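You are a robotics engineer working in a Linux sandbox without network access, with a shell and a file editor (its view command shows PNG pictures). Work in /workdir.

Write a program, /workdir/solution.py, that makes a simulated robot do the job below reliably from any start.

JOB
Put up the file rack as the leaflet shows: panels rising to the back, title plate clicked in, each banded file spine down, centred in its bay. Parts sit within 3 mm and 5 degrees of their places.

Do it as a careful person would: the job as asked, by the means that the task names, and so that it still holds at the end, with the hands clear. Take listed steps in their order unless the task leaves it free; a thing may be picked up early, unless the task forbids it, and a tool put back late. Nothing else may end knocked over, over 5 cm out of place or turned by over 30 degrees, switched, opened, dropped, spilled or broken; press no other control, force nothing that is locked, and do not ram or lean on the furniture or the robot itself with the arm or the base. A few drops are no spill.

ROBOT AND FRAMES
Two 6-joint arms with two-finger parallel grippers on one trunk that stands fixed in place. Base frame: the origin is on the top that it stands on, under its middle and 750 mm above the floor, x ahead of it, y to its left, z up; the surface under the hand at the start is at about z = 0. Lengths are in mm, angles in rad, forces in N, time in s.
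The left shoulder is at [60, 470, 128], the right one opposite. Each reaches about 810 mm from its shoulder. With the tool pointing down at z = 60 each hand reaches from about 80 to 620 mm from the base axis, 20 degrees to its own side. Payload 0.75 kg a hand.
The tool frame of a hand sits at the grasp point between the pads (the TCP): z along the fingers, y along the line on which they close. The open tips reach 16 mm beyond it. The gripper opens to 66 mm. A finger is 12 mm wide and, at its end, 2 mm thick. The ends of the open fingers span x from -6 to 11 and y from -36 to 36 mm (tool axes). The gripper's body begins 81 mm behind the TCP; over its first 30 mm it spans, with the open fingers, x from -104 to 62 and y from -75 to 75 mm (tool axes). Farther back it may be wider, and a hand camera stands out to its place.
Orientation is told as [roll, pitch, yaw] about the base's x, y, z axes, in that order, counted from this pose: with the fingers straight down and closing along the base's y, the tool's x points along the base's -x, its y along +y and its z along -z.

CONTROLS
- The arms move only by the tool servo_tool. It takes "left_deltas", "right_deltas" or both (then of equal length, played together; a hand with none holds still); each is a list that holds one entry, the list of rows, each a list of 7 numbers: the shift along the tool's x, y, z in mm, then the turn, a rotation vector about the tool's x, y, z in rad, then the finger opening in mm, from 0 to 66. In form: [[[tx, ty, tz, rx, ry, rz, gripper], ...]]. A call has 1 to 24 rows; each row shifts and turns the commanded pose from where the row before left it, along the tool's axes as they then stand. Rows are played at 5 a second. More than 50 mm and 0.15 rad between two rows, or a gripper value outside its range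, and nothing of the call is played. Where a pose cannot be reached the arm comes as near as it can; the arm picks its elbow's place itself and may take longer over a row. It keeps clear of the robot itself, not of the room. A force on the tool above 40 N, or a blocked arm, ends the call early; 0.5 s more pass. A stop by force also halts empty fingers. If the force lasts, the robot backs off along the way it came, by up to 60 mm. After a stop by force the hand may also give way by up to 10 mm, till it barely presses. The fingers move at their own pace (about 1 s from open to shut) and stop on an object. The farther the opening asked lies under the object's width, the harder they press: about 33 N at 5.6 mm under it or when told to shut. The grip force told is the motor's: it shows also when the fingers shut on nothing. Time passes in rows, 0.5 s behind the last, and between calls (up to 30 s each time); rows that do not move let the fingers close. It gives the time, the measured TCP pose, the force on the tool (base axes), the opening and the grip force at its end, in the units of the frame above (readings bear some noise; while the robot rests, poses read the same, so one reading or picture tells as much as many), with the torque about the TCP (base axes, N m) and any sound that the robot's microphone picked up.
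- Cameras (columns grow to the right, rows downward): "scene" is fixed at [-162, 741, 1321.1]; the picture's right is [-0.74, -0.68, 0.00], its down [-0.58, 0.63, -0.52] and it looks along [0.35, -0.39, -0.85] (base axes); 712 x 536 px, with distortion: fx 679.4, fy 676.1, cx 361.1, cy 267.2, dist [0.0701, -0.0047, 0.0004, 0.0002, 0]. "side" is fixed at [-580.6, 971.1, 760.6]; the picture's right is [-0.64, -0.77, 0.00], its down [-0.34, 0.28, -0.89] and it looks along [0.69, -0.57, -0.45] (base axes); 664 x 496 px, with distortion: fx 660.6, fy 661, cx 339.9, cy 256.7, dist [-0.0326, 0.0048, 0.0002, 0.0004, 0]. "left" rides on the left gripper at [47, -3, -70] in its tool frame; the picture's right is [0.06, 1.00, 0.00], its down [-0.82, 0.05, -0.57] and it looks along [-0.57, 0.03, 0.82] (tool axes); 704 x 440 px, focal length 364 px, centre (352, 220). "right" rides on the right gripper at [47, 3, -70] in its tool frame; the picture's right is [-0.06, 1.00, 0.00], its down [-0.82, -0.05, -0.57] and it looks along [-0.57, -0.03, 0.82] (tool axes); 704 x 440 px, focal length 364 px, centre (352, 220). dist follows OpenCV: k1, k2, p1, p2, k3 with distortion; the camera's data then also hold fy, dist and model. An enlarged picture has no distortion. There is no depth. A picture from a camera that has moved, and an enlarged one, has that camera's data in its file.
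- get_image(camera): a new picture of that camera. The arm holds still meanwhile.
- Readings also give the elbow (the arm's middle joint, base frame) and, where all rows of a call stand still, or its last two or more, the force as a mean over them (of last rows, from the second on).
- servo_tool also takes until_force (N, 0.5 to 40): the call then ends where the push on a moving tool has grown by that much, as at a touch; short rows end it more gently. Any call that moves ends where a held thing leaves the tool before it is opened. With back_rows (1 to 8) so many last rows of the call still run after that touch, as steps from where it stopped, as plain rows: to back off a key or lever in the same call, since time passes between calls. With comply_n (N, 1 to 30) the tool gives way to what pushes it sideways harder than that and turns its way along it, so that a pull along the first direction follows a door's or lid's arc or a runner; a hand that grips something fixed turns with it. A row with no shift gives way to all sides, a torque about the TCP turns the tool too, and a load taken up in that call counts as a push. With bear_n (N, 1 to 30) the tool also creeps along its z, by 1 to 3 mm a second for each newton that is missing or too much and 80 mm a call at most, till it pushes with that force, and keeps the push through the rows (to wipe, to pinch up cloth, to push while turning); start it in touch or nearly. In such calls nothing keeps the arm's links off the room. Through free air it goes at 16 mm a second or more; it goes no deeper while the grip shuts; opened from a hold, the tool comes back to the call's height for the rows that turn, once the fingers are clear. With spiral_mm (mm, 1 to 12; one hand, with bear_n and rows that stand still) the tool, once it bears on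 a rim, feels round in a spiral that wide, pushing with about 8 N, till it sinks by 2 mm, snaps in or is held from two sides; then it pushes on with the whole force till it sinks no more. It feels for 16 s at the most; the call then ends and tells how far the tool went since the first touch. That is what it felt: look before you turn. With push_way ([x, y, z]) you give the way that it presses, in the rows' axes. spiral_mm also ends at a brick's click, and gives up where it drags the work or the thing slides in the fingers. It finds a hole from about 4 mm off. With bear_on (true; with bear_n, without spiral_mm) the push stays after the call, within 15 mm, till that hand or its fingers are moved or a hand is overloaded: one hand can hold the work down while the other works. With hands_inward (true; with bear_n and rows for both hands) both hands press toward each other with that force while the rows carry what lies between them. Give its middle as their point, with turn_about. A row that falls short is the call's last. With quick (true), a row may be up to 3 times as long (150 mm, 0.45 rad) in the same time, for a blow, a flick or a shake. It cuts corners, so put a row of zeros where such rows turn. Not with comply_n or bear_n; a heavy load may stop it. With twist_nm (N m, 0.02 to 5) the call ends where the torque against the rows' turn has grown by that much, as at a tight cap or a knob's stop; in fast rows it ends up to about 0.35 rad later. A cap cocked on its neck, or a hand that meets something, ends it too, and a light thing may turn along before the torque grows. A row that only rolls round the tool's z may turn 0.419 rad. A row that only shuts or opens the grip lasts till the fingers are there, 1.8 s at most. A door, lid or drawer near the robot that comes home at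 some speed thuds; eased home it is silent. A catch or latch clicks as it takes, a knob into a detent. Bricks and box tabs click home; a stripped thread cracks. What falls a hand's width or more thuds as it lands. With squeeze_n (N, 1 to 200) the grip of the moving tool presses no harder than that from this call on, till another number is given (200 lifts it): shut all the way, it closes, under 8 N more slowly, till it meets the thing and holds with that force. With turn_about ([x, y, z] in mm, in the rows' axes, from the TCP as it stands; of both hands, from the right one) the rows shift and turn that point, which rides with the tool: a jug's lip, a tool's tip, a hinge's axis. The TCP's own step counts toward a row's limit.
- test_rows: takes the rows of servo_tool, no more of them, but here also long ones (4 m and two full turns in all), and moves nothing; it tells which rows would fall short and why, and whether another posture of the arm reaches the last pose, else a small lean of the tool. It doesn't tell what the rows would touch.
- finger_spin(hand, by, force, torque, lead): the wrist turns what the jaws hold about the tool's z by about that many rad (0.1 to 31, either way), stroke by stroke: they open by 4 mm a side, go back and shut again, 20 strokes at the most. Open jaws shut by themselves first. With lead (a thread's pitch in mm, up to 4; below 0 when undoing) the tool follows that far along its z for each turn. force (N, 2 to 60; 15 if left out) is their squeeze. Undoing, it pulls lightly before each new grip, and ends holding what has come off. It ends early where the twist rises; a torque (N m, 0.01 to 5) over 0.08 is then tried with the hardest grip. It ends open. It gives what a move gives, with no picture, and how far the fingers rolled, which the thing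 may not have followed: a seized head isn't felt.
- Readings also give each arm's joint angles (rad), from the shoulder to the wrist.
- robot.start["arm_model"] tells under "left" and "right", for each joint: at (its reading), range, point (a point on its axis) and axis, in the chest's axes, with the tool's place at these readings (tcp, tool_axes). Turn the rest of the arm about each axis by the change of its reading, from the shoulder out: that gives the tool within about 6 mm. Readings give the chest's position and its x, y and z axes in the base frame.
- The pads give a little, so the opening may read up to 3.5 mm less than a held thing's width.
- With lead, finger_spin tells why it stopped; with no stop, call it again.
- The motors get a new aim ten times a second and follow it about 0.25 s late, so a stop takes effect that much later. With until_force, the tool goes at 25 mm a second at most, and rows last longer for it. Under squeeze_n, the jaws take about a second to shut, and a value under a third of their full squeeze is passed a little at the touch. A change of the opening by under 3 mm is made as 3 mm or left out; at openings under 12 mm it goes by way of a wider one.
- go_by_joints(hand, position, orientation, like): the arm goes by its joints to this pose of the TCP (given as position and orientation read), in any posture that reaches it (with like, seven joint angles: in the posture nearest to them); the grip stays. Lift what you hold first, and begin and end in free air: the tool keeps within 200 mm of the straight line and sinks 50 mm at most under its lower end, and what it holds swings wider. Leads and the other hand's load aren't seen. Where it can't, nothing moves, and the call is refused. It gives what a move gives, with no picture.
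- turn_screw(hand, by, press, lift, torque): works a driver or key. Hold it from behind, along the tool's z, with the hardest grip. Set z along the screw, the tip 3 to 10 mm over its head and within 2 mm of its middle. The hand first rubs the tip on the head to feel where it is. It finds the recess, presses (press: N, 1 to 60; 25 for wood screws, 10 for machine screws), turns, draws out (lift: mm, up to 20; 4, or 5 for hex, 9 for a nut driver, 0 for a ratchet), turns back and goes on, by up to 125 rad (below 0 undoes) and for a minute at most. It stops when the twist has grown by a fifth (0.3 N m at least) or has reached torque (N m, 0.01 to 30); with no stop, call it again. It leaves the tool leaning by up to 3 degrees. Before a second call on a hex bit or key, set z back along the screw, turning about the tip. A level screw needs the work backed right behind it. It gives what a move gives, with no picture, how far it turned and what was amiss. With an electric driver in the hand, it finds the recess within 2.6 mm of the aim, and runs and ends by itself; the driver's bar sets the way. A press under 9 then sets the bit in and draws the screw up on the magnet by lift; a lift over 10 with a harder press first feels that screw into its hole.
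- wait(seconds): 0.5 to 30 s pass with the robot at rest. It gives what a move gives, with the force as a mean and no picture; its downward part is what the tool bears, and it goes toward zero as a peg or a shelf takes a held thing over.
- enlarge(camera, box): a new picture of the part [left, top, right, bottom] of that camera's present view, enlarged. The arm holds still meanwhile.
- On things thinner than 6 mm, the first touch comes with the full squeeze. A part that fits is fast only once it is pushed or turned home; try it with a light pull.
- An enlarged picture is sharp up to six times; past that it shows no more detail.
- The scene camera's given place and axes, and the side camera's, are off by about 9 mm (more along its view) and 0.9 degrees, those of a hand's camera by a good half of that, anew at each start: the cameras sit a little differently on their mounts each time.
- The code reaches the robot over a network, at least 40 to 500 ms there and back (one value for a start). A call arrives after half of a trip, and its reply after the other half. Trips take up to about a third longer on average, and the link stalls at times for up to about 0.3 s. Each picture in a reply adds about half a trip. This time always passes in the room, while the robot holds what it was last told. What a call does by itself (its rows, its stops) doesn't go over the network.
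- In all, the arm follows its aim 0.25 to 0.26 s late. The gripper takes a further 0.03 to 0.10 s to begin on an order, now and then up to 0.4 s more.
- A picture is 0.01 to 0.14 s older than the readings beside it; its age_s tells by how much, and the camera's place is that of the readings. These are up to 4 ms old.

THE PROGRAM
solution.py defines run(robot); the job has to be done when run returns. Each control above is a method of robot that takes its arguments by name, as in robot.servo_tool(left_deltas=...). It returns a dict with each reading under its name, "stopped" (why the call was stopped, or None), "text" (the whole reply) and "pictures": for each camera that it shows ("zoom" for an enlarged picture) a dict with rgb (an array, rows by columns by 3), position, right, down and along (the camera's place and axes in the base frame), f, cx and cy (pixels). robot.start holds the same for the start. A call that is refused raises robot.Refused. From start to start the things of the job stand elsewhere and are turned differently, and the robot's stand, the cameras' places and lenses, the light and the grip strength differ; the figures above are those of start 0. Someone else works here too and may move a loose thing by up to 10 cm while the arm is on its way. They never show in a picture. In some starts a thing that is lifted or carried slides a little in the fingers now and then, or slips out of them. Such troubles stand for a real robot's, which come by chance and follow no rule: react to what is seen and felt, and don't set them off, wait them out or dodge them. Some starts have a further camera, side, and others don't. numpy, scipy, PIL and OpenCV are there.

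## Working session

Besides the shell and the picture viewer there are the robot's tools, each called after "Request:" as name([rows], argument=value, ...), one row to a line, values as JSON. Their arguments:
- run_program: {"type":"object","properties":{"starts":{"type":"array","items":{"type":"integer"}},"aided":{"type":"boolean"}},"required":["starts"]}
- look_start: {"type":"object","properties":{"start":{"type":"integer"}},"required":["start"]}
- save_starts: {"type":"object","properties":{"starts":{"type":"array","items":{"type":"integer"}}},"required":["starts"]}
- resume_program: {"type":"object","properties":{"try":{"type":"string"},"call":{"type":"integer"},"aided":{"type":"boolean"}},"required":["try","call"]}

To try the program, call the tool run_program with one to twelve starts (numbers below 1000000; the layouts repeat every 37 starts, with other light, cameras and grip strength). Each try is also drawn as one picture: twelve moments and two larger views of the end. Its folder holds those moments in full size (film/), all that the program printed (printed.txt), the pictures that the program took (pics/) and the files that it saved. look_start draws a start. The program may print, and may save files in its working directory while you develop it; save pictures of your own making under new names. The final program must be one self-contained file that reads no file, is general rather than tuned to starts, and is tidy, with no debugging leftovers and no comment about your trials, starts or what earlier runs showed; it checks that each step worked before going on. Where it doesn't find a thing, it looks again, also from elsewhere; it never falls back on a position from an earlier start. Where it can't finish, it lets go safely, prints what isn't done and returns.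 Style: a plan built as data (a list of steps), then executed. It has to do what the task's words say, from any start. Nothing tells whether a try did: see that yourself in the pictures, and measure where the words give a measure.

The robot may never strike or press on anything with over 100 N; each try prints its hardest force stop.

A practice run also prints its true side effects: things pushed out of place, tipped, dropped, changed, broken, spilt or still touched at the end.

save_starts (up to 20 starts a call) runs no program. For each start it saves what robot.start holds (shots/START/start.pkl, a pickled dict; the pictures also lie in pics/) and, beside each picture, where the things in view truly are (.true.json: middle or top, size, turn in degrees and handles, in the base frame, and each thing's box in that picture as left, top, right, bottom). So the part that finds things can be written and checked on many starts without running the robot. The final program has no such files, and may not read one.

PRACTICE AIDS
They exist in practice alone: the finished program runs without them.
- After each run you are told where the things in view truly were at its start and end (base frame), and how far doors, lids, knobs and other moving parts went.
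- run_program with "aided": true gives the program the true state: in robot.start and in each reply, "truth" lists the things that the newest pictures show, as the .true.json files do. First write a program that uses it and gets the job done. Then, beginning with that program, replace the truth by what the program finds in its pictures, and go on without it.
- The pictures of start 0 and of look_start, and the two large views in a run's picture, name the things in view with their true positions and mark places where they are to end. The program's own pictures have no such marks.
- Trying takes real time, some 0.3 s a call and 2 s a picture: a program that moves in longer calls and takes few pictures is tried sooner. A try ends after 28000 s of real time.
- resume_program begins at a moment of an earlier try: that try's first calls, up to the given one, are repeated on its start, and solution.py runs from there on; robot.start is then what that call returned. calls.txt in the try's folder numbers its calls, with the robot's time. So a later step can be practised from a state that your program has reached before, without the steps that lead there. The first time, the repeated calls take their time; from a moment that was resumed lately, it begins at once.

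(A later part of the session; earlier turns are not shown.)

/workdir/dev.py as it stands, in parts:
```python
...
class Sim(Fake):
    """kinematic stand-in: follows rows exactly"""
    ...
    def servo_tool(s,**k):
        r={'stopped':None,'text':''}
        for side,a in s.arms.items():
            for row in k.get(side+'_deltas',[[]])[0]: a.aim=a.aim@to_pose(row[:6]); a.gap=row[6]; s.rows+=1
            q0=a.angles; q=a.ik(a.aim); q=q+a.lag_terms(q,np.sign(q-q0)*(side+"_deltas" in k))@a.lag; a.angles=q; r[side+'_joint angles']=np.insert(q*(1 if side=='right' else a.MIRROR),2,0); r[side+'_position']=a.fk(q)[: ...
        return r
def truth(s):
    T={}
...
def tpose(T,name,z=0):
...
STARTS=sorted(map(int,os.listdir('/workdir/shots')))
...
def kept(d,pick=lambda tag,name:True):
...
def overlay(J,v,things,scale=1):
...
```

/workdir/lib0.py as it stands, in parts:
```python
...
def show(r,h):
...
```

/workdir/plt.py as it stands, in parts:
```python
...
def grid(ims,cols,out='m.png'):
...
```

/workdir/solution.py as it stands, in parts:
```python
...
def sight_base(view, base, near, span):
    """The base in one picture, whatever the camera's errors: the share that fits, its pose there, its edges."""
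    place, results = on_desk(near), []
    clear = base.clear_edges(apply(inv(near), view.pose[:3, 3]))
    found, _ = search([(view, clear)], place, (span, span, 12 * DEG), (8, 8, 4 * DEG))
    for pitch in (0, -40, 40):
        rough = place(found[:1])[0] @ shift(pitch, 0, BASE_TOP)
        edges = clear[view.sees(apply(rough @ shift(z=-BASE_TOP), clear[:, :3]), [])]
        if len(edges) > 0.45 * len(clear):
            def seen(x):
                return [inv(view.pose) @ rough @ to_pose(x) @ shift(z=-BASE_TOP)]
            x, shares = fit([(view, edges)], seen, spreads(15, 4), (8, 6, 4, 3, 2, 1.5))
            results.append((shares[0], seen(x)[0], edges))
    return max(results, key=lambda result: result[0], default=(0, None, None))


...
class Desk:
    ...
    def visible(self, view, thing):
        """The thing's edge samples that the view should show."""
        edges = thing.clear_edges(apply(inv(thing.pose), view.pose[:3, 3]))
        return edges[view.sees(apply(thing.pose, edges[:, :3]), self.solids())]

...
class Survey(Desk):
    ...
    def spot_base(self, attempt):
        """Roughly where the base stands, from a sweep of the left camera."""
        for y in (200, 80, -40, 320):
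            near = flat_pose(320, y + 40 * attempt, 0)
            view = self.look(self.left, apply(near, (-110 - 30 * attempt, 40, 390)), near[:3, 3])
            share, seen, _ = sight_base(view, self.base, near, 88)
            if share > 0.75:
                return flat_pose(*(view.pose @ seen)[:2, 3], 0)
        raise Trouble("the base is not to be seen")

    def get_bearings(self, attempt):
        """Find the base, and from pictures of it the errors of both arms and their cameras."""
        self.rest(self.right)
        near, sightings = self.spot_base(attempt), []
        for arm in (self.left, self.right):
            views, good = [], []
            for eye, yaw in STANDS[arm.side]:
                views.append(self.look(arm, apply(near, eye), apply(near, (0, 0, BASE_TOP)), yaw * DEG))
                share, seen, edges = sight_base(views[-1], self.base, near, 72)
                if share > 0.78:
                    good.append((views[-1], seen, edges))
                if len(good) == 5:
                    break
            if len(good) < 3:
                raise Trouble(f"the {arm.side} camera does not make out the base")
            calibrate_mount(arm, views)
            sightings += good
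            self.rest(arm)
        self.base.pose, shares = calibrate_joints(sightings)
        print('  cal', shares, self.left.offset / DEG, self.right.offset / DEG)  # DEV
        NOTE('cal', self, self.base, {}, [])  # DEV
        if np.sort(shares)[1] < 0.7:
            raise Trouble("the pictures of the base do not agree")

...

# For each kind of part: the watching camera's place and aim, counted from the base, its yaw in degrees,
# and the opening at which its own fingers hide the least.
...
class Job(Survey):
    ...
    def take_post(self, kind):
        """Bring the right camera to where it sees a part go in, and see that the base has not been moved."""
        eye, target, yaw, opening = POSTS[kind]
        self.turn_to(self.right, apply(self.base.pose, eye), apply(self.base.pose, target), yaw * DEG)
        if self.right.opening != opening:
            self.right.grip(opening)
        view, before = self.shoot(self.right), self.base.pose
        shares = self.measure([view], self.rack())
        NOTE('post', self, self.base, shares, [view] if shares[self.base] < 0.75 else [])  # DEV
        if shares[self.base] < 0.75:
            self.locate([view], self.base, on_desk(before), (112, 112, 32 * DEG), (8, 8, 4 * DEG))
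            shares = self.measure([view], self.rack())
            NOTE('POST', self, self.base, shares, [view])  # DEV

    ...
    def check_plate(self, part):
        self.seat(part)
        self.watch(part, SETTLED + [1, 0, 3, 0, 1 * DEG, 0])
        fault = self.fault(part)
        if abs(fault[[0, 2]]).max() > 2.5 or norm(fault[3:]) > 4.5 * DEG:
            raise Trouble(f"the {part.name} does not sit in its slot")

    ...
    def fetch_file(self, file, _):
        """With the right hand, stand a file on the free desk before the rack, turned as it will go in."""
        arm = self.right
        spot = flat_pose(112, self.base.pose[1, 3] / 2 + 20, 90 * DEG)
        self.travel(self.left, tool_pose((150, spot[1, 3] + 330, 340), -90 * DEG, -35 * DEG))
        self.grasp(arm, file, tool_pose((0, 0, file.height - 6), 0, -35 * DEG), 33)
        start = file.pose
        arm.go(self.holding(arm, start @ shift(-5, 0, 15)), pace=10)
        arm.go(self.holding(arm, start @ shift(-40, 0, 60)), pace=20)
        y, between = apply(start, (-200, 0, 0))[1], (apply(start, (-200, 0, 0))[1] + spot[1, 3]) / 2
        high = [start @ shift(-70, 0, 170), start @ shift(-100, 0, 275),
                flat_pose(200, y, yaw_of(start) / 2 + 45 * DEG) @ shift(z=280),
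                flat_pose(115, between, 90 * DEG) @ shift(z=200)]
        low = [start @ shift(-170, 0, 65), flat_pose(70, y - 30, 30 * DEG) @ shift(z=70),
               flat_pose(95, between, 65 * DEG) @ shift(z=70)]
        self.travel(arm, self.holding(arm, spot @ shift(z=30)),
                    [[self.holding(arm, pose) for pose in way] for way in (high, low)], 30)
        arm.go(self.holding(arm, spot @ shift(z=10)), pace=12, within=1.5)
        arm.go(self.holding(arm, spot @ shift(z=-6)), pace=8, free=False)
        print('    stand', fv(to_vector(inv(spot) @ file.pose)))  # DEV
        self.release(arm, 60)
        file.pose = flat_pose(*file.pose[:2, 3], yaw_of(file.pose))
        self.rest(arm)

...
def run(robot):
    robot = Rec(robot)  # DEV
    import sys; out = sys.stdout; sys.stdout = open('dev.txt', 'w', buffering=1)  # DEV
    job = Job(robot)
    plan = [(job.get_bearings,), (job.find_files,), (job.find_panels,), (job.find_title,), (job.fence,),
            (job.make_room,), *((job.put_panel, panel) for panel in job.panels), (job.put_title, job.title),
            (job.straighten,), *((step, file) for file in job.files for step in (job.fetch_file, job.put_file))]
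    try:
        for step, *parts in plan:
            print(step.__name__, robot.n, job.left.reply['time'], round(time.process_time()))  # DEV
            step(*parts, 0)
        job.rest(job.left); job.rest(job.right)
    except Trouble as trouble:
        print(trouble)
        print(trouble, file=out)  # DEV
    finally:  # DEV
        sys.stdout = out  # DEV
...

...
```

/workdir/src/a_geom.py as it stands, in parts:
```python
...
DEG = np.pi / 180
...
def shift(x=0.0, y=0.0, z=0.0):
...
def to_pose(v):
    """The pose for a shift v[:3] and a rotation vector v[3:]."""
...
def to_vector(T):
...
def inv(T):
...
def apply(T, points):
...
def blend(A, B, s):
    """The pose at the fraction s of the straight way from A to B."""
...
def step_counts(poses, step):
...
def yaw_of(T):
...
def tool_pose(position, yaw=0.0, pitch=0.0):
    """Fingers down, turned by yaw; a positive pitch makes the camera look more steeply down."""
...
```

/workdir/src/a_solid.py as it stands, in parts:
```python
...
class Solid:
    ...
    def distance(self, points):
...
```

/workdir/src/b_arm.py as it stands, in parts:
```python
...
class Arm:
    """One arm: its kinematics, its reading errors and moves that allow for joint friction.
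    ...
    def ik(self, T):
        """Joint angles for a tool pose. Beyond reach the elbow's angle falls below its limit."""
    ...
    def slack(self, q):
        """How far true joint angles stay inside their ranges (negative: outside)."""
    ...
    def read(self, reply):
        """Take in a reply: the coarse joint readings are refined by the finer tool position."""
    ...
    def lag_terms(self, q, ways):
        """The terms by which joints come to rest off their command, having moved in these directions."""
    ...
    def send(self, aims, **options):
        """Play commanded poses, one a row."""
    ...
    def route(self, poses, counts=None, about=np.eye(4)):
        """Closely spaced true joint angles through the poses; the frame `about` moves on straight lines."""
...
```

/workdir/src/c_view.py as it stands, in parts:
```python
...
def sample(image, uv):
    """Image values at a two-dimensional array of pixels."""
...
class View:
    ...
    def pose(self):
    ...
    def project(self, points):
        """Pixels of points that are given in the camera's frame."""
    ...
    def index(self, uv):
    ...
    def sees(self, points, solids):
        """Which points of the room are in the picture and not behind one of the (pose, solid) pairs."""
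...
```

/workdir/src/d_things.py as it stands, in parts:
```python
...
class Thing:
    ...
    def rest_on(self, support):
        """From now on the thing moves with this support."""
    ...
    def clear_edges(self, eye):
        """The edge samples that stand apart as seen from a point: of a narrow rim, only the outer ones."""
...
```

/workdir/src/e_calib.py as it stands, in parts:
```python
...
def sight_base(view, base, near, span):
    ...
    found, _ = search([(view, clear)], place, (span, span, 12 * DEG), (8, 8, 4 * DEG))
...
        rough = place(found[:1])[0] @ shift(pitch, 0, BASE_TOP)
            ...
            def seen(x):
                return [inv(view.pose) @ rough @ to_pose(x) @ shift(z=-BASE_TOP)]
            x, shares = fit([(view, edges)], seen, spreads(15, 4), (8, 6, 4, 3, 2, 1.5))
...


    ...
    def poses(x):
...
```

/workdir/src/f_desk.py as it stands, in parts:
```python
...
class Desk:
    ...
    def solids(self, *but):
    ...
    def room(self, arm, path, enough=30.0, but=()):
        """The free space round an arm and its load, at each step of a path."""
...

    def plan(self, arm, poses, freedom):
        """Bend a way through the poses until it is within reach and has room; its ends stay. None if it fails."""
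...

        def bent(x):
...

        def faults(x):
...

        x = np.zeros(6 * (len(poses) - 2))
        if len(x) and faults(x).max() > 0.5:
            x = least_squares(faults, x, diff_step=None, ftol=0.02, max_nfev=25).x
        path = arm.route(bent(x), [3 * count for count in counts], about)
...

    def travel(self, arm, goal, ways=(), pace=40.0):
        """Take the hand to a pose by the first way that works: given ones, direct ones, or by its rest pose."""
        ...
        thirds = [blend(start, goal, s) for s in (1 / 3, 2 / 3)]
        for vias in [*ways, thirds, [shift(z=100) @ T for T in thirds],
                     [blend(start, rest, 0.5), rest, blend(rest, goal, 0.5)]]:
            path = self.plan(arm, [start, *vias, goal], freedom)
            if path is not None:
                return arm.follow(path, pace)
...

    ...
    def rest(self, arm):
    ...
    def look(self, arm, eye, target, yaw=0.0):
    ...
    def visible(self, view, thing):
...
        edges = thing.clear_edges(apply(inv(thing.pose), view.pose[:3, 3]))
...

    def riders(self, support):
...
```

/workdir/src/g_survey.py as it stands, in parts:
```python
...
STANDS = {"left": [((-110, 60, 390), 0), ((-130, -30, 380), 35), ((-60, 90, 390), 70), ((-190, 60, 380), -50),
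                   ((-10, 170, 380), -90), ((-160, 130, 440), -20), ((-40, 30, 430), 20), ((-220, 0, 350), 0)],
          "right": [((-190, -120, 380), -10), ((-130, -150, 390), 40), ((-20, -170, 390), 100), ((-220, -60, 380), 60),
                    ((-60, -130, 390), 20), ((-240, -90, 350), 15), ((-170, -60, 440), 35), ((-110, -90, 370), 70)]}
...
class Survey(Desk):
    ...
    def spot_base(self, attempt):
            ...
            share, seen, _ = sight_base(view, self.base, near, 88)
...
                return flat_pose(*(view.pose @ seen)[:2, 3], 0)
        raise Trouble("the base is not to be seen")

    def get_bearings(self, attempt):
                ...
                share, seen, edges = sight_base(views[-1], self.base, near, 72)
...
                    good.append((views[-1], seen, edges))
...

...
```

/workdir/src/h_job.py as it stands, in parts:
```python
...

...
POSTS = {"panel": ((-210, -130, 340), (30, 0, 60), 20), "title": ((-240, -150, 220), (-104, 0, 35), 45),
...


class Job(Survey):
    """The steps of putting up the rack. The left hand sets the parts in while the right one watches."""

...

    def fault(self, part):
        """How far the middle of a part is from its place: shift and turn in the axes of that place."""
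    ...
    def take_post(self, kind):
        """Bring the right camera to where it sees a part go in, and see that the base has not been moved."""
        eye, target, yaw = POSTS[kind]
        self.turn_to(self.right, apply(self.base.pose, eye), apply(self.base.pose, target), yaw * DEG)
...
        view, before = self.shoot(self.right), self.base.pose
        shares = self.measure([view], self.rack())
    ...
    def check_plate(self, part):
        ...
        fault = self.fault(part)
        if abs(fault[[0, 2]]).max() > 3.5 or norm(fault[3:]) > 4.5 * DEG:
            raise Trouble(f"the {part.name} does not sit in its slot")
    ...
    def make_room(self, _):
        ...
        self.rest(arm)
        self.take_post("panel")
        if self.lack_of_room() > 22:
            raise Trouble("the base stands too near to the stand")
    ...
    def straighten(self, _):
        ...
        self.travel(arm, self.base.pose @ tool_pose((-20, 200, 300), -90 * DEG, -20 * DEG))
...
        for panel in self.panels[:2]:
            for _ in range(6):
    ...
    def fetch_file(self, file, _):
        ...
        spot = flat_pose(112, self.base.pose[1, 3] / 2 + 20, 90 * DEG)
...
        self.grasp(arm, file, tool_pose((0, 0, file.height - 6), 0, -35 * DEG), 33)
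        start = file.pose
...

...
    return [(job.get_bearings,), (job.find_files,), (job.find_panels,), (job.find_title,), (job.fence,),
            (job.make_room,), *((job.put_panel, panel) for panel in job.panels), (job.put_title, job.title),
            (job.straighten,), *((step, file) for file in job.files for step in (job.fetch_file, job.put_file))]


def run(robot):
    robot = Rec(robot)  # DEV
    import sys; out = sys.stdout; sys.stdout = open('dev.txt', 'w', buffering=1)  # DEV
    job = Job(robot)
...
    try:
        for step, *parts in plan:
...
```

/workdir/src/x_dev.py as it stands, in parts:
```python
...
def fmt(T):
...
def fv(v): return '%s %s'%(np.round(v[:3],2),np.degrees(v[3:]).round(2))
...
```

View /workdir/m.png

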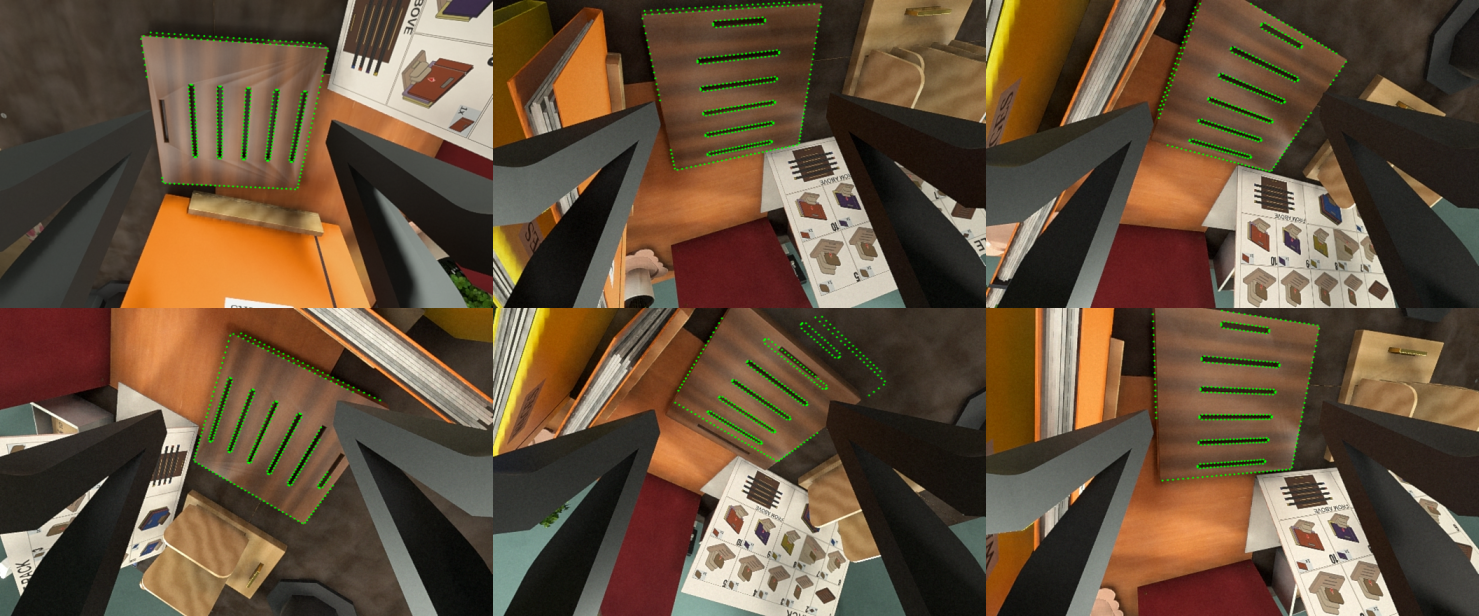

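```bash
cd /workdir && python - <<'EOF'
p='src/e_calib.py'; s=open(p).read()
s=s.replace("    for pitch in (0, -40, 40):","    for pitch in (0, -40, 40, -80, 80):")
open(p,'w').write(s)
p='src/g_survey.py'; s=open(p).read()
s=s.replace("if share > 0.78:","if share > 0.87 - 0.03 * attempt:").replace("if share > 0.75:\n                return flat_pose","if share > 0.82:\n                return flat_pose")
open(p,'w').write(s)
p='src/f_desk.py'; s=open(p).read()
s=s.replace('''        """The thing's edge samples that the view should show."""
        edges = thing.clear_edges(apply(inv(thing.pose), view.pose[:3, 3]))
        return edges[view.sees(apply(thing.pose, edges[:, :3]), self.solids())]''','''        """The thing's edge samples that the view should show, but for those that touch another thing."""
        edges = thing.clear_edges(apply(inv(thing.pose), view.pose[:3, 3]))
        points = apply(thing.pose, edges[:, :3])
        apart = [solid.distance(apply(inv(pose), points)) > 2.5 for pose, solid in self.solids(thing)]
        return edges[np.all([view.sees(points, self.solids()), *apart], axis=0)]''')
open(p,'w').write(s)
p='src/h_job.py'; s=open(p).read()
old=s[s.index('# For each kind of part: the watching'):s.index('class Job(Survey)')]
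new='''# What the right camera watches: its place and its aim, counted from the base, and its yaw in degrees.
POSTS = {"panel": ((-210, -130, 340), (30, 0, 60), 20), "title": ((-240, -150, 220), (-104, 0, 35), 45),
         "lean": ((40, -190, 380), (40, 0, 90), 90), "file": ((-250, -110, 330), (0, -10, 120), 10)}


'''
s=s.replace(old,new)
s=s.replace("eye, target, yaw, opening = POSTS[kind]","eye, target, yaw = POSTS[kind]").replace('''        if self.right.opening != opening:
            self.right.grip(opening)
''','''        if self.right.opening != 66:
            self.right.grip(66)
''')
s=s.replace('''        self.take_post("panel")
        for panel in self.panels[:2]:''','''        self.take_post("lean")
        for panel in self.panels[:2]:''')
s=s.replace("        self.travel(self.left, tool_pose((150, spot[1, 3] + 330, 340), -90 * DEG, -35 * DEG))\n","        self.rest(self.left)\n")
s=s.replace("if abs(fault[[0, 2]]).max() > 2.5 or","if abs(fault[[0, 2]]).max() > 3.5 or")
open(p,'w').write(s)
EOF
cat > dry.py <<'EOF'
from dev import *
import dev,sys,io,contextlib
dev.NOTE=lambda *a:0
class Dry(Job):
    def __init__(s,n,seed=0):
        rb=Sim(n); Job.__init__(s,rb); s.T=T=truth(n); r=np.random.default_rng(n+1000*seed)
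        for a in (s.left,s.right): a.offset=r.normal(size=6)*np.array([.7,.25,.3,2,1,2.5])*DEG
        s.log=[]
    def shoot(s,*a): return None
    def locate(s,*a): return 1
    def measure(s,V,F,*a): return dict.fromkeys(F,1)
    def watch(s,*a): pass
    def spot_base(s,a): s.look(s.left,(210,240,390),(320,200,0)); return tpose(s.T,'slotted')
    def get_bearings(s,a):
        s.rest(s.right); near=s.spot_base(0)
        for arm in (s.left,s.right):
            for eye,yaw in STANDS[arm.side][:6]: s.look(arm,apply(near,eye),apply(near,(0,0,28)),yaw*DEG)
            s.rest(arm)
        s.base.pose=near
    def find_files(s,a):
        for f in s.files: f.pose=tpose(s.T,f.name.split()[0],8)
        s.stand.pose=blend(s.files[0].pose,s.files[3].pose,.5)@shift(z=-8); m=s.stand.pose
        for f in s.files: f.rest_on(s.stand)
        for y in (90,-90): s.look(s.right,apply(m,(-330,y,380)),apply(m,(-130,0,160)),yaw_of(m))
    def find_panels(s,a):
        for p,n in zip(s.panels,('tallest','tall ','medium','low ','lowest')): p.pose=tpose(s.T,n,5)
        s.holder.pose=s.panels[3].pose@shift(-30,-88,-5)
        for p in s.panels: p.rest_on(s.holder)
        s.look(s.left,apply(s.holder.pose,(-125,120,390)),apply(s.holder.pose,(5,60,95)))
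    def plan(s,arm,poses,fr):
        t=time.process_time(); p=Job.plan(s,arm,poses,fr); t=time.process_time()-t
        if p is None or t>8: s.log.append('%s:%s%s%d'%(s.now,arm.side[0],'x' if p is None else '+',t))
        return p
def grip(arm,opening,**k):
    arm.opening=opening; arm.send([arm.aim]*2)
    if opening==0: arm.gap=arm.expect
Arm.grip=grip; Arm.expect=32
g0=Job.grasp
def grasp(s,arm,part,*a): arm.expect=part.thickness; g0(s,arm,part,*a)
Job.grasp=grasp
if __name__=='__main__':
  for n in (STARTS[int(sys.argv[2])::2] if sys.argv[1]=='half' else map(int,sys.argv[1:])):
    J=Dry(n); t=time.process_time(); res='ok'
    for k,(step,*parts) in enumerate(make_plan(J)):
        J.now=step.__name__+''.join(p.name[:3] for p in parts)
        try:
            with contextlib.redirect_stdout(io.StringIO()): step(*parts,0)
        except Trouble as e: res=J.now+' '+str(e); break
    print(n,res,J.log,'cpu %d rows %d'%(time.process_time()-t,J.robot.rows),flush=True)
EOF
python - <<'EOF'
p='/workdir/src/h_job.py'; s=open(p).read()
old=s[s.index('    plan = [(job.get_bearings,)'):s.index('    try:\n        for step')]
s=s.replace(old,'    plan = make_plan(job)\n')
s=s.replace('def run(robot):','def make_plan(job):\n'+old.replace('    plan = [','    return [')+'\n\ndef run(robot):')
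open(p,'w').write(s)
EOF
export OMP_NUM_THREADS=1 OPENBLAS_NUM_THREADS=1; (timeout 560 python dry.py half 0 > o0.txt 2>&1 &) ; timeout 560 python dry.py half 1 > o1.txt 2>&1; cat o0.txt o1.txt
```

```text
0 ok [] cpu 45 rows 2817
2 ok ['fetch_fileora:rx0'] cpu 46 rows 2840
4 ok [] cpu 42 rows 2845
8 ok ['straighten:lx0'] cpu 39 rows 2769
11 fetch_fileyel the right arm finds no free way to [112.  36. 255.] ['straighten:lx0', 'straighten:lx0', 'fetch_fileyel:rx4', 'fetch_fileyel:rx3', 'fetch_fileyel:rx2', 'fetch_fileyel:rx1', 'fetch_fileyel:rx1'] cpu 28 rows 1516
13 ok ['fetch_fileblu:lx0'] cpu 41 rows 2963
15 fetch_fileora the left arm finds no free way to [260. 423. 340.] ['fetch_fileora:lx0', 'fetch_fileora:lx0', 'fetch_fileora:lx0'] cpu 31 rows 2138
17 fetch_fileyel the right arm finds no free way to [112.  24. 255.] ['put_panel110:lx0', 'fetch_fileyel:rx3', 'fetch_fileyel:rx2', 'fetch_fileyel:rx0', 'fetch_fileyel:rx1', 'fetch_fileyel:rx2'] cpu 24 rows 1365
19 ok ['fetch_fileora:r+8'] cpu 52 rows 2854
21 ok [] cpu 50 rows 2858
23 ok [] cpu 46 rows 2779
25 ok [] cpu 40 rows 2705
27 ok ['put_panel110:lx0', 'straighten:lx0'] cpu 49 rows 2968
1 fetch_filepur the left arm finds no free way to [260. 423. 340.] ['fetch_filepur:lx0', 'fetch_filepur:lx0', 'fetch_filepur:lx0'] cpu 24 rows 1827
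3 ok ['straighten:lx0'] cpu 45 rows 2793
5 ok ['fetch_fileora:lx0'] cpu 42 rows 2877
10 ok ['straighten:lx0'] cpu 35 rows 2723
12 fetch_fileblu the left arm finds no free way to [260. 423. 340.] ['put_panel110:lx0', 'straighten:lx0', 'straighten:lx0', 'fetch_filepur:lx0', 'fetch_fileblu:lx0', 'fetch_fileblu:lx0', 'fetch_fileblu:lx1'] cpu 40 rows 2614
14 fetch_fileora the left arm finds no free way to [260. 423. 340.] ['straighten:lx0', 'straighten:lx0', 'fetch_filepur:lx0', 'fetch_fileora:lx0', 'fetch_fileora:lx0', 'fetch_fileora:lx0'] cpu 32 rows 2283
16 fetch_fileora the left arm finds no free way to [260. 423. 340.] ['fetch_filepur:lx0', 'fetch_fileora:lx0', 'fetch_fileora:lx0', 'fetch_fileora:lx0'] cpu 30 rows 2354
18 ok ['fetch_fileora:lx0'] cpu 41 rows 3116
20 ok [] cpu 50 rows 2858
22 fetch_fileora the left arm finds no free way to [260. 423. 340.] ['put_panel110:lx0', 'put_panel90 :lx1', 'put_titletit:lx0', 'straighten:lx0', 'fetch_fileora:lx1', 'fetch_fileora:lx0', 'fetch_fileora:lx1'] cpu 34 rows 2198
24 ok ['fetch_filepur:lx0'] cpu 43 rows 2929
26 fetch_fileblu the left arm finds no free way to [260. 423. 340.] ['straighten:lx0', 'straighten:lx0', 'fetch_fileblu:lx0', 'fetch_fileblu:lx0', 'fetch_fileblu:lx0'] cpu 37 rows 2690
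28 ok ['fetch_fileora:rx0'] cpu 48 rows 2838
```

```bash
cd /workdir && cat > t10.py <<'EOF'
from dry import *
import dry
def plan(s,arm,poses,fr):
    p=Job.plan(s,arm,poses,fr)
    if p is None and s.now==sys.argv[2]:
        path=arm.route(poses,step_counts(poses,40)); r=s.room(arm,path)
        print(arm.side,fmt(poses[0]),fmt(poses[-1]),file=sys.stderr); print(np.c_[path,r,arm.slack(path).min(1)][::max(1,len(path)//12)],file=sys.stderr)
        raise SystemExit
    return p
Dry.plan=plan
J=Dry(int(sys.argv[1]))
for k,(step,*parts) in enumerate(make_plan(J)):
    J.now=step.__name__+''.join(p.name[:3] for p in parts)
    with contextlib.redirect_stdout(io.StringIO()): step(*parts,0)
EOF
export OMP_NUM_THREADS=1; (python t10.py 15 fetch_fileora > o0.txt 2>&1; python t10.py 11 fetch_fileyel >> o0.txt 2>&1) & python t10.py 12 straighten; python t10.py 22 put_panel110; wait; cat o0.txt
```

```text
left [352.8 139.6 271.5] [ -2.4 -32.7 -89.6] [260. 423. 340.] [  0. -10.   0.]
[[-0.64  0.05  1.47 -0.49  1.32  0.99  4.15  0.85]
 [-0.63 -0.02  1.53 -0.45  1.31  0.89 -2.75  0.86]
 [-0.61 -0.08  1.58 -0.41  1.31  0.78 -2.4   0.86]
 [-0.6  -0.14  1.62 -0.37  1.32  0.68  2.    0.85]
 [-0.59 -0.2   1.66 -0.33  1.34  0.57  6.37  0.83]
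 [-0.58 -0.25  1.68 -0.29  1.36  0.47 10.97  0.81]
 [-0.56 -0.3   1.7  -0.24  1.39  0.37 18.63  0.78]
 [-0.55 -0.34  1.72 -0.2   1.43  0.27 25.74  0.74]
 [-0.53 -0.38  1.73 -0.16  1.47  0.18 30.    0.7 ]
 [-0.51 -0.41  1.73 -0.13  1.51  0.1  30.    0.66]
 [-0.48 -0.44  1.73 -0.09  1.56  0.02 30.    0.61]
 [-0.45 -0.47  1.73 -0.06  1.61 -0.05 30.    0.56]
 [-0.42 -0.49  1.73 -0.03  1.66 -0.12 30.    0.51]
 [-0.38 -0.51  1.72 -0.    1.72 -0.17 30.    0.45]
 [-0.33 -0.53  1.71  0.02  1.77 -0.22 30.    0.4 ]
 [-0.28 -0.54  1.7   0.05  1.82 -0.26 30.    0.35]]
right [ 359.9 -273.6  293. ] [ -0.  -34.1  19. ] [112.   36.2 254.6] [  0. -34.  90.]
[[ 0.69 -0.35  1.83 -0.22  1.11  0.4  18.32  0.96]
 [ 0.72 -0.36  1.58 -0.22  1.36  0.37 30.    0.83]
 [ 0.75 -0.3   1.27 -0.23  1.62  0.34 30.    0.56]
 [ 0.8  -0.14  0.79 -0.27  1.94  0.29  7.42  0.25]
 [ 0.77 -0.28  0.93 -0.14  1.91  0.15  5.12  0.28]
 [ 0.71 -0.38  1.01  0.02  1.92 -0.02  2.27  0.27]
 [ 0.62 -0.46  1.06  0.2   1.96 -0.2  -1.09  0.23]
 [ 0.99 -0.47  1.21  0.09  1.81 -0.11 20.52  0.38]
 [ 1.2  -0.41  1.3   0.09  1.67 -0.13 30.    0.52]
 [ 1.32 -0.31  1.33  0.14  1.55 -0.21 30.    0.64]
 [ 1.37 -0.23  1.43  0.12  1.35 -0.19 30.    0.83]
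 [ 1.4  -0.11  1.48  0.1   1.19 -0.18 30.    1.  ]
 [ 1.43  0.04  1.46  0.09  1.05 -0.16 30.    0.9 ]]left [206.1 164.9  61.8] [ -0.9   1.5 -92.8] [302.9 355.9 300. ] [  0. -20. -93.]
[[-1.12  0.1   2.03 -0.    1.04  0.5   2.36  0.89]
 [-1.05 -0.01  2.06 -0.02  1.08  0.58 11.98  0.93]
 [-0.97 -0.1   2.08 -0.05  1.13  0.67 11.99  0.97]
 [-0.89 -0.19  2.08 -0.08  1.19  0.76 28.68  0.97]
 [-0.79 -0.26  2.06 -0.12  1.26  0.87 30.    0.93]
 [-0.68 -0.32  2.03 -0.16  1.33  0.97 30.    0.85]
 [-0.56 -0.35  1.97 -0.2   1.42  1.08 30.    0.77]
 [-0.43 -0.37  1.9  -0.25  1.51  1.19 30.    0.68]
 [-0.31 -0.36  1.82 -0.3   1.61  1.29 30.    0.58]
 [-0.18 -0.34  1.72 -0.35  1.71  1.38 30.    0.48]]
left [334.5  85.8 147.8] [ -1.7 -17.5 -89.5] [310. 418. 153.] [  0. -20.   0.]
[[-0.86  0.26  1.52 -0.24  1.15  0.78  7.7   0.92]
 [-0.84  0.19  1.63 -0.22  1.1   0.7   7.94  0.95]
 [-0.82  0.12  1.72 -0.2   1.05  0.62 10.61  0.91]
 [-0.79  0.05  1.81 -0.18  1.02  0.53 22.89  0.87]
 [-0.77 -0.01  1.89 -0.15  0.99  0.45 30.    0.84]
 [-0.74 -0.07  1.96 -0.13  0.96  0.36 30.    0.82]
 [-0.72 -0.13  2.02 -0.1   0.95  0.27 30.    0.8 ]
 [-0.69 -0.19  2.08 -0.07  0.94  0.18 30.    0.79]
 [-0.65 -0.24  2.13 -0.04  0.93  0.1  30.    0.79]
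 [-0.61 -0.3   2.18 -0.01  0.93  0.02 30.    0.79]
 [-0.57 -0.35  2.22  0.02  0.94 -0.06 30.    0.79]
 [-0.52 -0.39  2.26  0.04  0.94 -0.13 30.    0.78]
 [-0.47 -0.43  2.29  0.06  0.95 -0.19 30.    0.75]
 [-0.41 -0.47  2.32  0.08  0.96 -0.24 19.9   0.72]
 [-0.35 -0.51  2.34  0.1   0.97 -0.29 19.23  0.7 ]
 [-0.28 -0.53  2.36  0.11  0.98 -0.33 19.47  0.68]]
```

```bash
cd /workdir && cat > t11.py <<'EOF'
from dry import *
J=Dry(15)
go=Arm.go
def spy(a,*P,**k):
    go(a,*P,**k)
    if J.now=='put_filepur': print(fmt(P[-1]),'->',fmt(a.pose),file=sys.stderr)
Arm.go=spy
for k,(step,*parts) in enumerate(make_plan(J)):
    J.now=step.__name__+''.join(p.name[:3] for p in parts)
    with contextlib.redirect_stdout(io.StringIO()): step(*parts,0)
    if J.now=='put_filepur': print(J.left.lag); break
EOF
OMP_NUM_THREADS=1 python t11.py
```

```text
[-0.01  0.03  0.    0.    0.    0.01  0.    0.    0.01 -0.    0.01  0.    0.    0.  ][112.9  87.9 256. ] [  0.  -35.  -90.1] -> [112.9  88.2 255.1] [  0.  -35.  -90.1]
[112.9  87.9 229. ] [  0.  -35.  -90.1] -> [112.   88.1 228.4] [  0.  -34.9 -90.2]
[112.9  90.9 242.8] [  0.  -34.1 -90.1] -> [112.6  89.6 241.7] [ -0.1 -33.6 -90.1]
[352.  140.3 390.8] [  0.  -34.1 -91. ] -> [352.  139.6 390.1] [ -0.  -34.1 -91.1]
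[352.2 150.3 264.8] [  0.  -34.1 -91. ] -> [352.4 150.2 264.3] [ -0.1 -34.1 -90.9]
[352.  140.3 255.8] [  0.  -34.1 -91. ] -> [355.9 137.6 242.3] [ -1.6 -33.2 -90.1]
[352.  140.3 246.8] [  0.  -34.1 -91. ] -> [351.7 141.2 242.7] [ -0.3 -34.1 -90.5]
[352.  140.3 255.8] [  0.  -34.1 -91. ] -> [352.1 140.2 255.2] [ -0.1 -34.1 -90.8]
[352.  140.3 246.8] [  0.  -34.1 -91. ] -> [352.  139.  242.1] [ -0.8 -33.7 -90.6]
[352.  140.3 255.8] [  0.  -34.1 -91. ] -> [351.3 140.9 253.3] [ -0.5 -33.8 -90.7]
[352.  140.3 246.8] [  0.  -34.1 -91. ] -> [353.3 140.5 243.3] [ -0.5 -33.8 -90.5]
[351.3 142.  283.3] [ -1.3 -33.3 -90.1] -> [352.8 139.6 271.5] [ -2.4 -32.7 -89.6]
```

```bash
cd /workdir && python - <<'EOF'
p='dev.py'; s=open(p).read()
old=s[s.index("            for row in k.get(side+'_deltas'"):s.index("r[side+'_joint angles']=np.insert")]
new='''            for row in k.get(side+'_deltas',[[]])[0]:
                a.aim=a.aim@to_pose(row[:6]); a.gap=row[6]; s.rows+=1; q=a.ik(a.aim)
                a.angles=np.clip(a.angles,q+a.lag_terms(q,np.ones(6))@a.lag,q+a.lag_terms(q,-np.ones(6))@a.lag)
            q=a.angles; '''
s=s.replace(old,new)
open(p,'w').write(s)
p='src/f_desk.py'; s=open(p).read()
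s=s.replace("    def plan(self, arm, poses, freedom):","    def plan(self, arm, poses, freedom, seed):")
s=s.replace("        x = np.zeros(6 * (len(poses) - 2))\n        if len(x) and faults(x).max() > 0.5:\n            x = least_squares(faults, x, diff_step=None, ftol=0.02, max_nfev=25).x",
"        x = np.random.default_rng(seed).normal(0, min(seed, 0.8), 6 * (len(poses) - 2))\n        if faults(x).max() > 0.5:\n            x = least_squares(faults, x, ftol=0.02, max_nfev=25).x")
old=s[s.index("        for vias in [*ways, thirds,"):s.index("            if path is not None:")]
new='''        ways = [*ways, thirds, [shift(z=80) @ blend(start, goal, s) for s in (0, 0.5, 1)],
                [shift(z=50) @ blend(start, rest, 0.3), rest, shift(z=50) @ blend(goal, rest, 0.3)]]
        for seed, vias in product(range(4), ways):
            path = self.plan(arm, [start, *vias, goal], freedom, seed)
'''
s=s.replace(old,new)
open(p,'w').write(s)
p='dry.py'; s=open(p).read()
s=s.replace("def plan(s,arm,poses,fr):","def plan(s,arm,poses,*fr):").replace("Job.plan(s,arm,poses,fr)","Job.plan(s,arm,poses,*fr)")
open(p,'w').write(s)
EOF
cat > dryall.sh <<'EOF'
export OMP_NUM_THREADS=1 OPENBLAS_NUM_THREADS=1
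python dry.py half 0 > o0.txt 2>&1 &
python dry.py half 1 > o1.txt 2>&1
wait; sort -n o0.txt o1.txt | grep -v 'ok \[\]' | cut -c1-260; cat o0.txt o1.txt | grep -c ' ok '
EOF
bash dryall.sh
```

```text
Still running in the background as job /tmp/bash_jobs.1000/5696563e2850 (pid 5639).
```

```bash
cd /workdir; sleep 120; cat /tmp/bash_jobs.1000/5696563e2850/stdout; sort -n o0.txt o1.txt | cut -c1-220 | grep -v 'ok \[\]'; cat o0.txt o1.txt | wc -l
```

```text
0 ok ['straighten:lx0'] cpu 45 rows 2414
2 ok ['fetch_fileora:rx0'] cpu 46 rows 2422
3 ok ['straighten:lx0', 'straighten:lx0'] cpu 41 rows 2347
4 ok ['straighten:lx0', 'straighten:lx1'] cpu 49 rows 2439
8 ok ['put_titletit:lx0', 'straighten:lx0'] cpu 46 rows 2311
10 ok ['straighten:lx1'] cpu 39 rows 2311
11 ok ['straighten:lx0', 'fetch_fileyel:rx3', 'fetch_fileyel:rx3', 'fetch_fileyel:rx0', 'fetch_fileyel:rx2', 'fetch_fileyel:rx3'] cpu 50 rows 2377
13 ok ['straighten:lx0'] cpu 39 rows 2317
14 ok ['straighten:lx0'] cpu 40 rows 2394
15 ok ['straighten:lx0'] cpu 41 rows 2286
16 ok ['straighten:lx0', 'straighten:lx1'] cpu 45 rows 2382
17 ok ['straighten:lx0'] cpu 42 rows 2294
18 ok ['straighten:lx1', 'straighten:lx1'] cpu 41 rows 2399
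19 ok ['straighten:lx0'] cpu 47 rows 2412
21 ok ['straighten:lx0'] cpu 53 rows 2446
22 ok ['straighten:lx0', 'fetch_fileora:rx4'] cpu 41 rows 2369
23 ok ['fetch_fileyel:r+8'] cpu 53 rows 2414
24 ok ['straighten:lx0'] cpu 45 rows 2403
25 ok ['straighten:lx1'] cpu 39 rows 2330
27 ok ['straighten:lx0'] cpu 45 rows 2417
28 ok ['put_titletit:lx1', 'straighten:lx1'] cpu 49 rows 2427
29 ok ['straighten:lx0'] cpu 52 rows 2310
31 ok ['straighten:lx0'] cpu 48 rows 2410
32 ok ['straighten:lx0'] cpu 39 rows 2348
33 ok ['straighten:lx0'] cpu 42 rows 2294
34 ok ['straighten:lx1', 'straighten:lx1'] cpu 43 rows 2379
43 ok ['straighten:lx1', 'fetch_fileyel:r+8'] cpu 46 rows 2384
37
0 ok ['straighten:lx0'] cpu 45 rows 2414
2 ok ['fetch_fileora:rx0'] cpu 46 rows 2422
3 ok ['straighten:lx0', 'straighten:lx0'] cpu 41 rows 2347
4 ok ['straighten:lx0', 'straighten:lx1'] cpu 49 rows 2439
8 ok ['put_titletit:lx0', 'straighten:lx0'] cpu 46 rows 2311
10 ok ['straighten:lx1'] cpu 39 rows 2311
11 ok ['straighten:lx0', 'fetch_fileyel:rx3', 'fetch_fileyel:rx3', 'fetch_fileyel:rx0', 'fetch_fileyel:rx2', 'fetch_fileyel:rx3'] cpu 50 rows 2377
13 ok ['straighten:lx0'] cpu 39 rows 2317
14 ok ['straighten:lx0'] cpu 40 rows 2394
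15 ok ['straighten:lx0'] cpu 41 rows 2286
16 ok ['straighten:lx0', 'straighten:lx1'] cpu 45 rows 2382
17 ok ['straighten:lx0'] cpu 42 rows 2294
18 ok ['straighten:lx1', 'straighten:lx1'] cpu 41 rows 2399
19 ok ['straighten:lx0'] cpu 47 rows 2412
21 ok ['straighten:lx0'] cpu 53 rows 2446
22 ok ['straighten:lx0', 'fetch_fileora:rx4'] cpu 41 rows 2369
23 ok ['fetch_fileyel:r+8'] cpu 53 rows 2414
24 ok ['straighten:lx0'] cpu 45 rows 2403
25 ok ['straighten:lx1'] cpu 39 rows 2330
27 ok ['straighten:lx0'] cpu 45 rows 2417
28 ok ['put_titletit:lx1', 'straighten:lx1'] cpu 49 rows 2427
29 ok ['straighten:lx0'] cpu 52 rows 2310
31 ok ['straighten:lx0'] cpu 48 rows 2410
32 ok ['straighten:lx0'] cpu 39 rows 2348
33 ok ['straighten:lx0'] cpu 42 rows 2294
34 ok ['straighten:lx1', 'straighten:lx1'] cpu 43 rows 2379
43 ok ['straighten:lx1', 'fetch_fileyel:r+8'] cpu 46 rows 2384
37
```

```bash
cd /workdir && cat > t8.py <<'EOF'
from dev import *
K=list(kept('023_start26',lambda t,n:t=='hover'))
ims=[]
for tag,J,part,V in [K[1],K[5],K[6],K[7]]:
    ims.append(cv2.resize(overlay(J,V[0],[part]+[r for r in J.riders(part.support) if r is not part and part.support]),None,fx=.8,fy=.8,interpolation=cv2.INTER_AREA))
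grid(ims,2)
EOF
python t8.py
```

```text
(no output)
```

View /workdir/m.png

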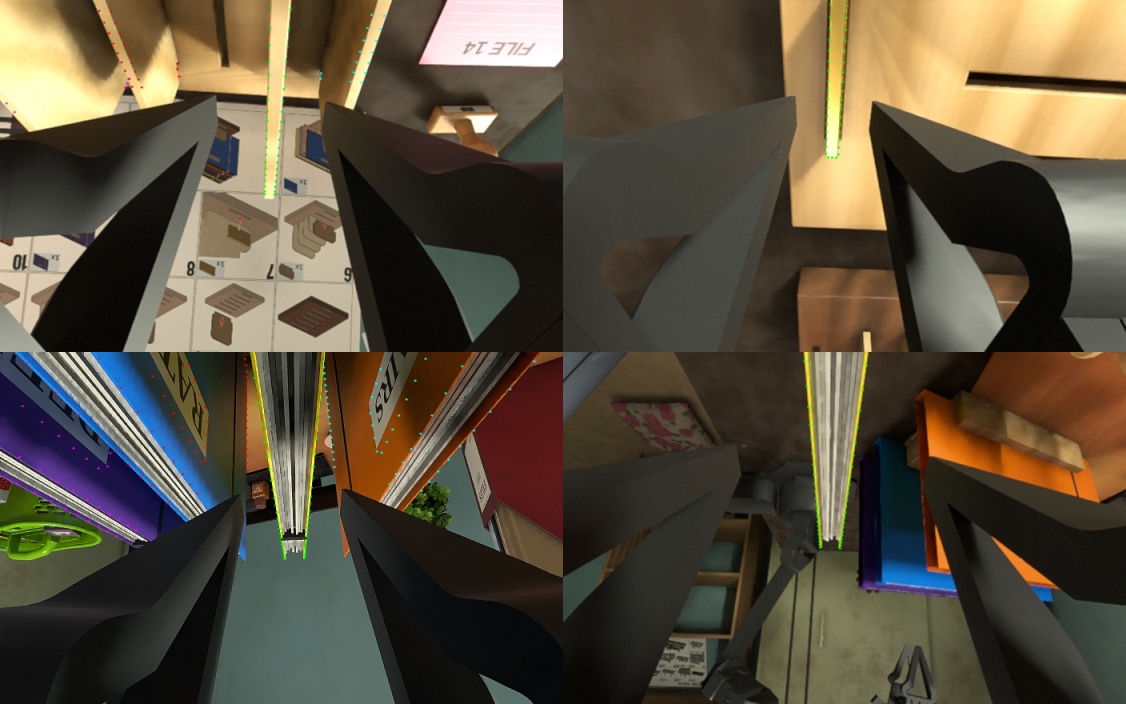

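```bash
cd /workdir && cat > t8.py <<'EOF'
from dev import *
K=list(kept('023_start26',lambda t,n:t=='hover'))
tag,J,part,V=K[6]
im=overlay(J,V[0],J.files,2)[:560]
cv2.imwrite('m.png',im)
for f in J.files: print(f.name,fv(to_vector(f.pose)))
print(fv(to_vector(V[0].cam)),fv(to_vector(V[0].shifted)))
EOF
python t8.py
```

```text
yellow file [ 363.48 -295.11    8.41] [ -0.24   0.   -21.96]
purple file [ 323.82 -395.08    8.27] [ -0.2    0.13 -21.81]
orange file [ 384.48 -245.1     7.93] [ -0.14   0.02 -21.85]
blue file [ 342.94 -345.84    8.25] [ -0.38   0.22 -21.92]
[ 288.95 -264.84  306.71] [97.14 60.68 44.7 ] [ 288.95 -264.84  306.3 ] [97.17 60.71 44.68]
```

View /workdir/m.png

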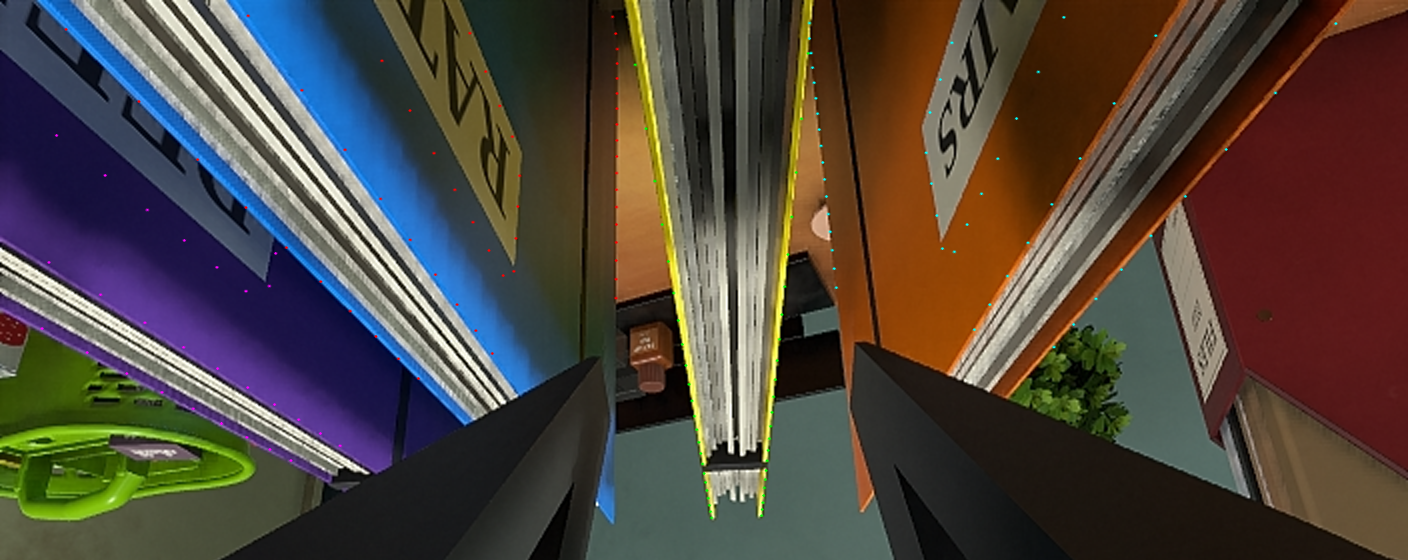

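```bash
cd /workdir && cat > t8.py <<'EOF'
from dev import *
ims=[]
def rect(v,f,J):
    y=9*np.sign(apply(inv(f.pose),v.shifted[:3,3])[1])
    X,Z=np.meshgrid(np.arange(-190,190,.6),np.arange(245,135,-.6)); P=apply(f.pose,np.stack([X,0*X+y,Z],-1))
    im=np.ascontiguousarray(sample(v.rgb,v.project(apply(inv(v.shifted),P)))[...,::-1])
    for z in (235,216,200,181,165): 
        for x in range(0,im.shape[1],12): im[int((245-z)/.6),x:x+2]=(0,255,0)
    for x in (-180,-50,0,50,180): im[::6,int((x+190)/.6)]=(0,0,255)
    return im
for run in ('023_start26','023_start11','023_start3'):
    tag,J,part,V=next(kept(run,lambda t,n:t=='found'))
    ims+=[rect(V[0],J.files[1],J),rect(V[3],J.files[2],J)]
tag,J,part,V=list(kept('023_start26',lambda t,n:t=='hover'))[6]
ims+=[rect(V[0],J.files[2],J),rect(V[0],J.files[3],J)]
grid(ims,2)
EOF
python t8.py
```

```text
(no output)
```

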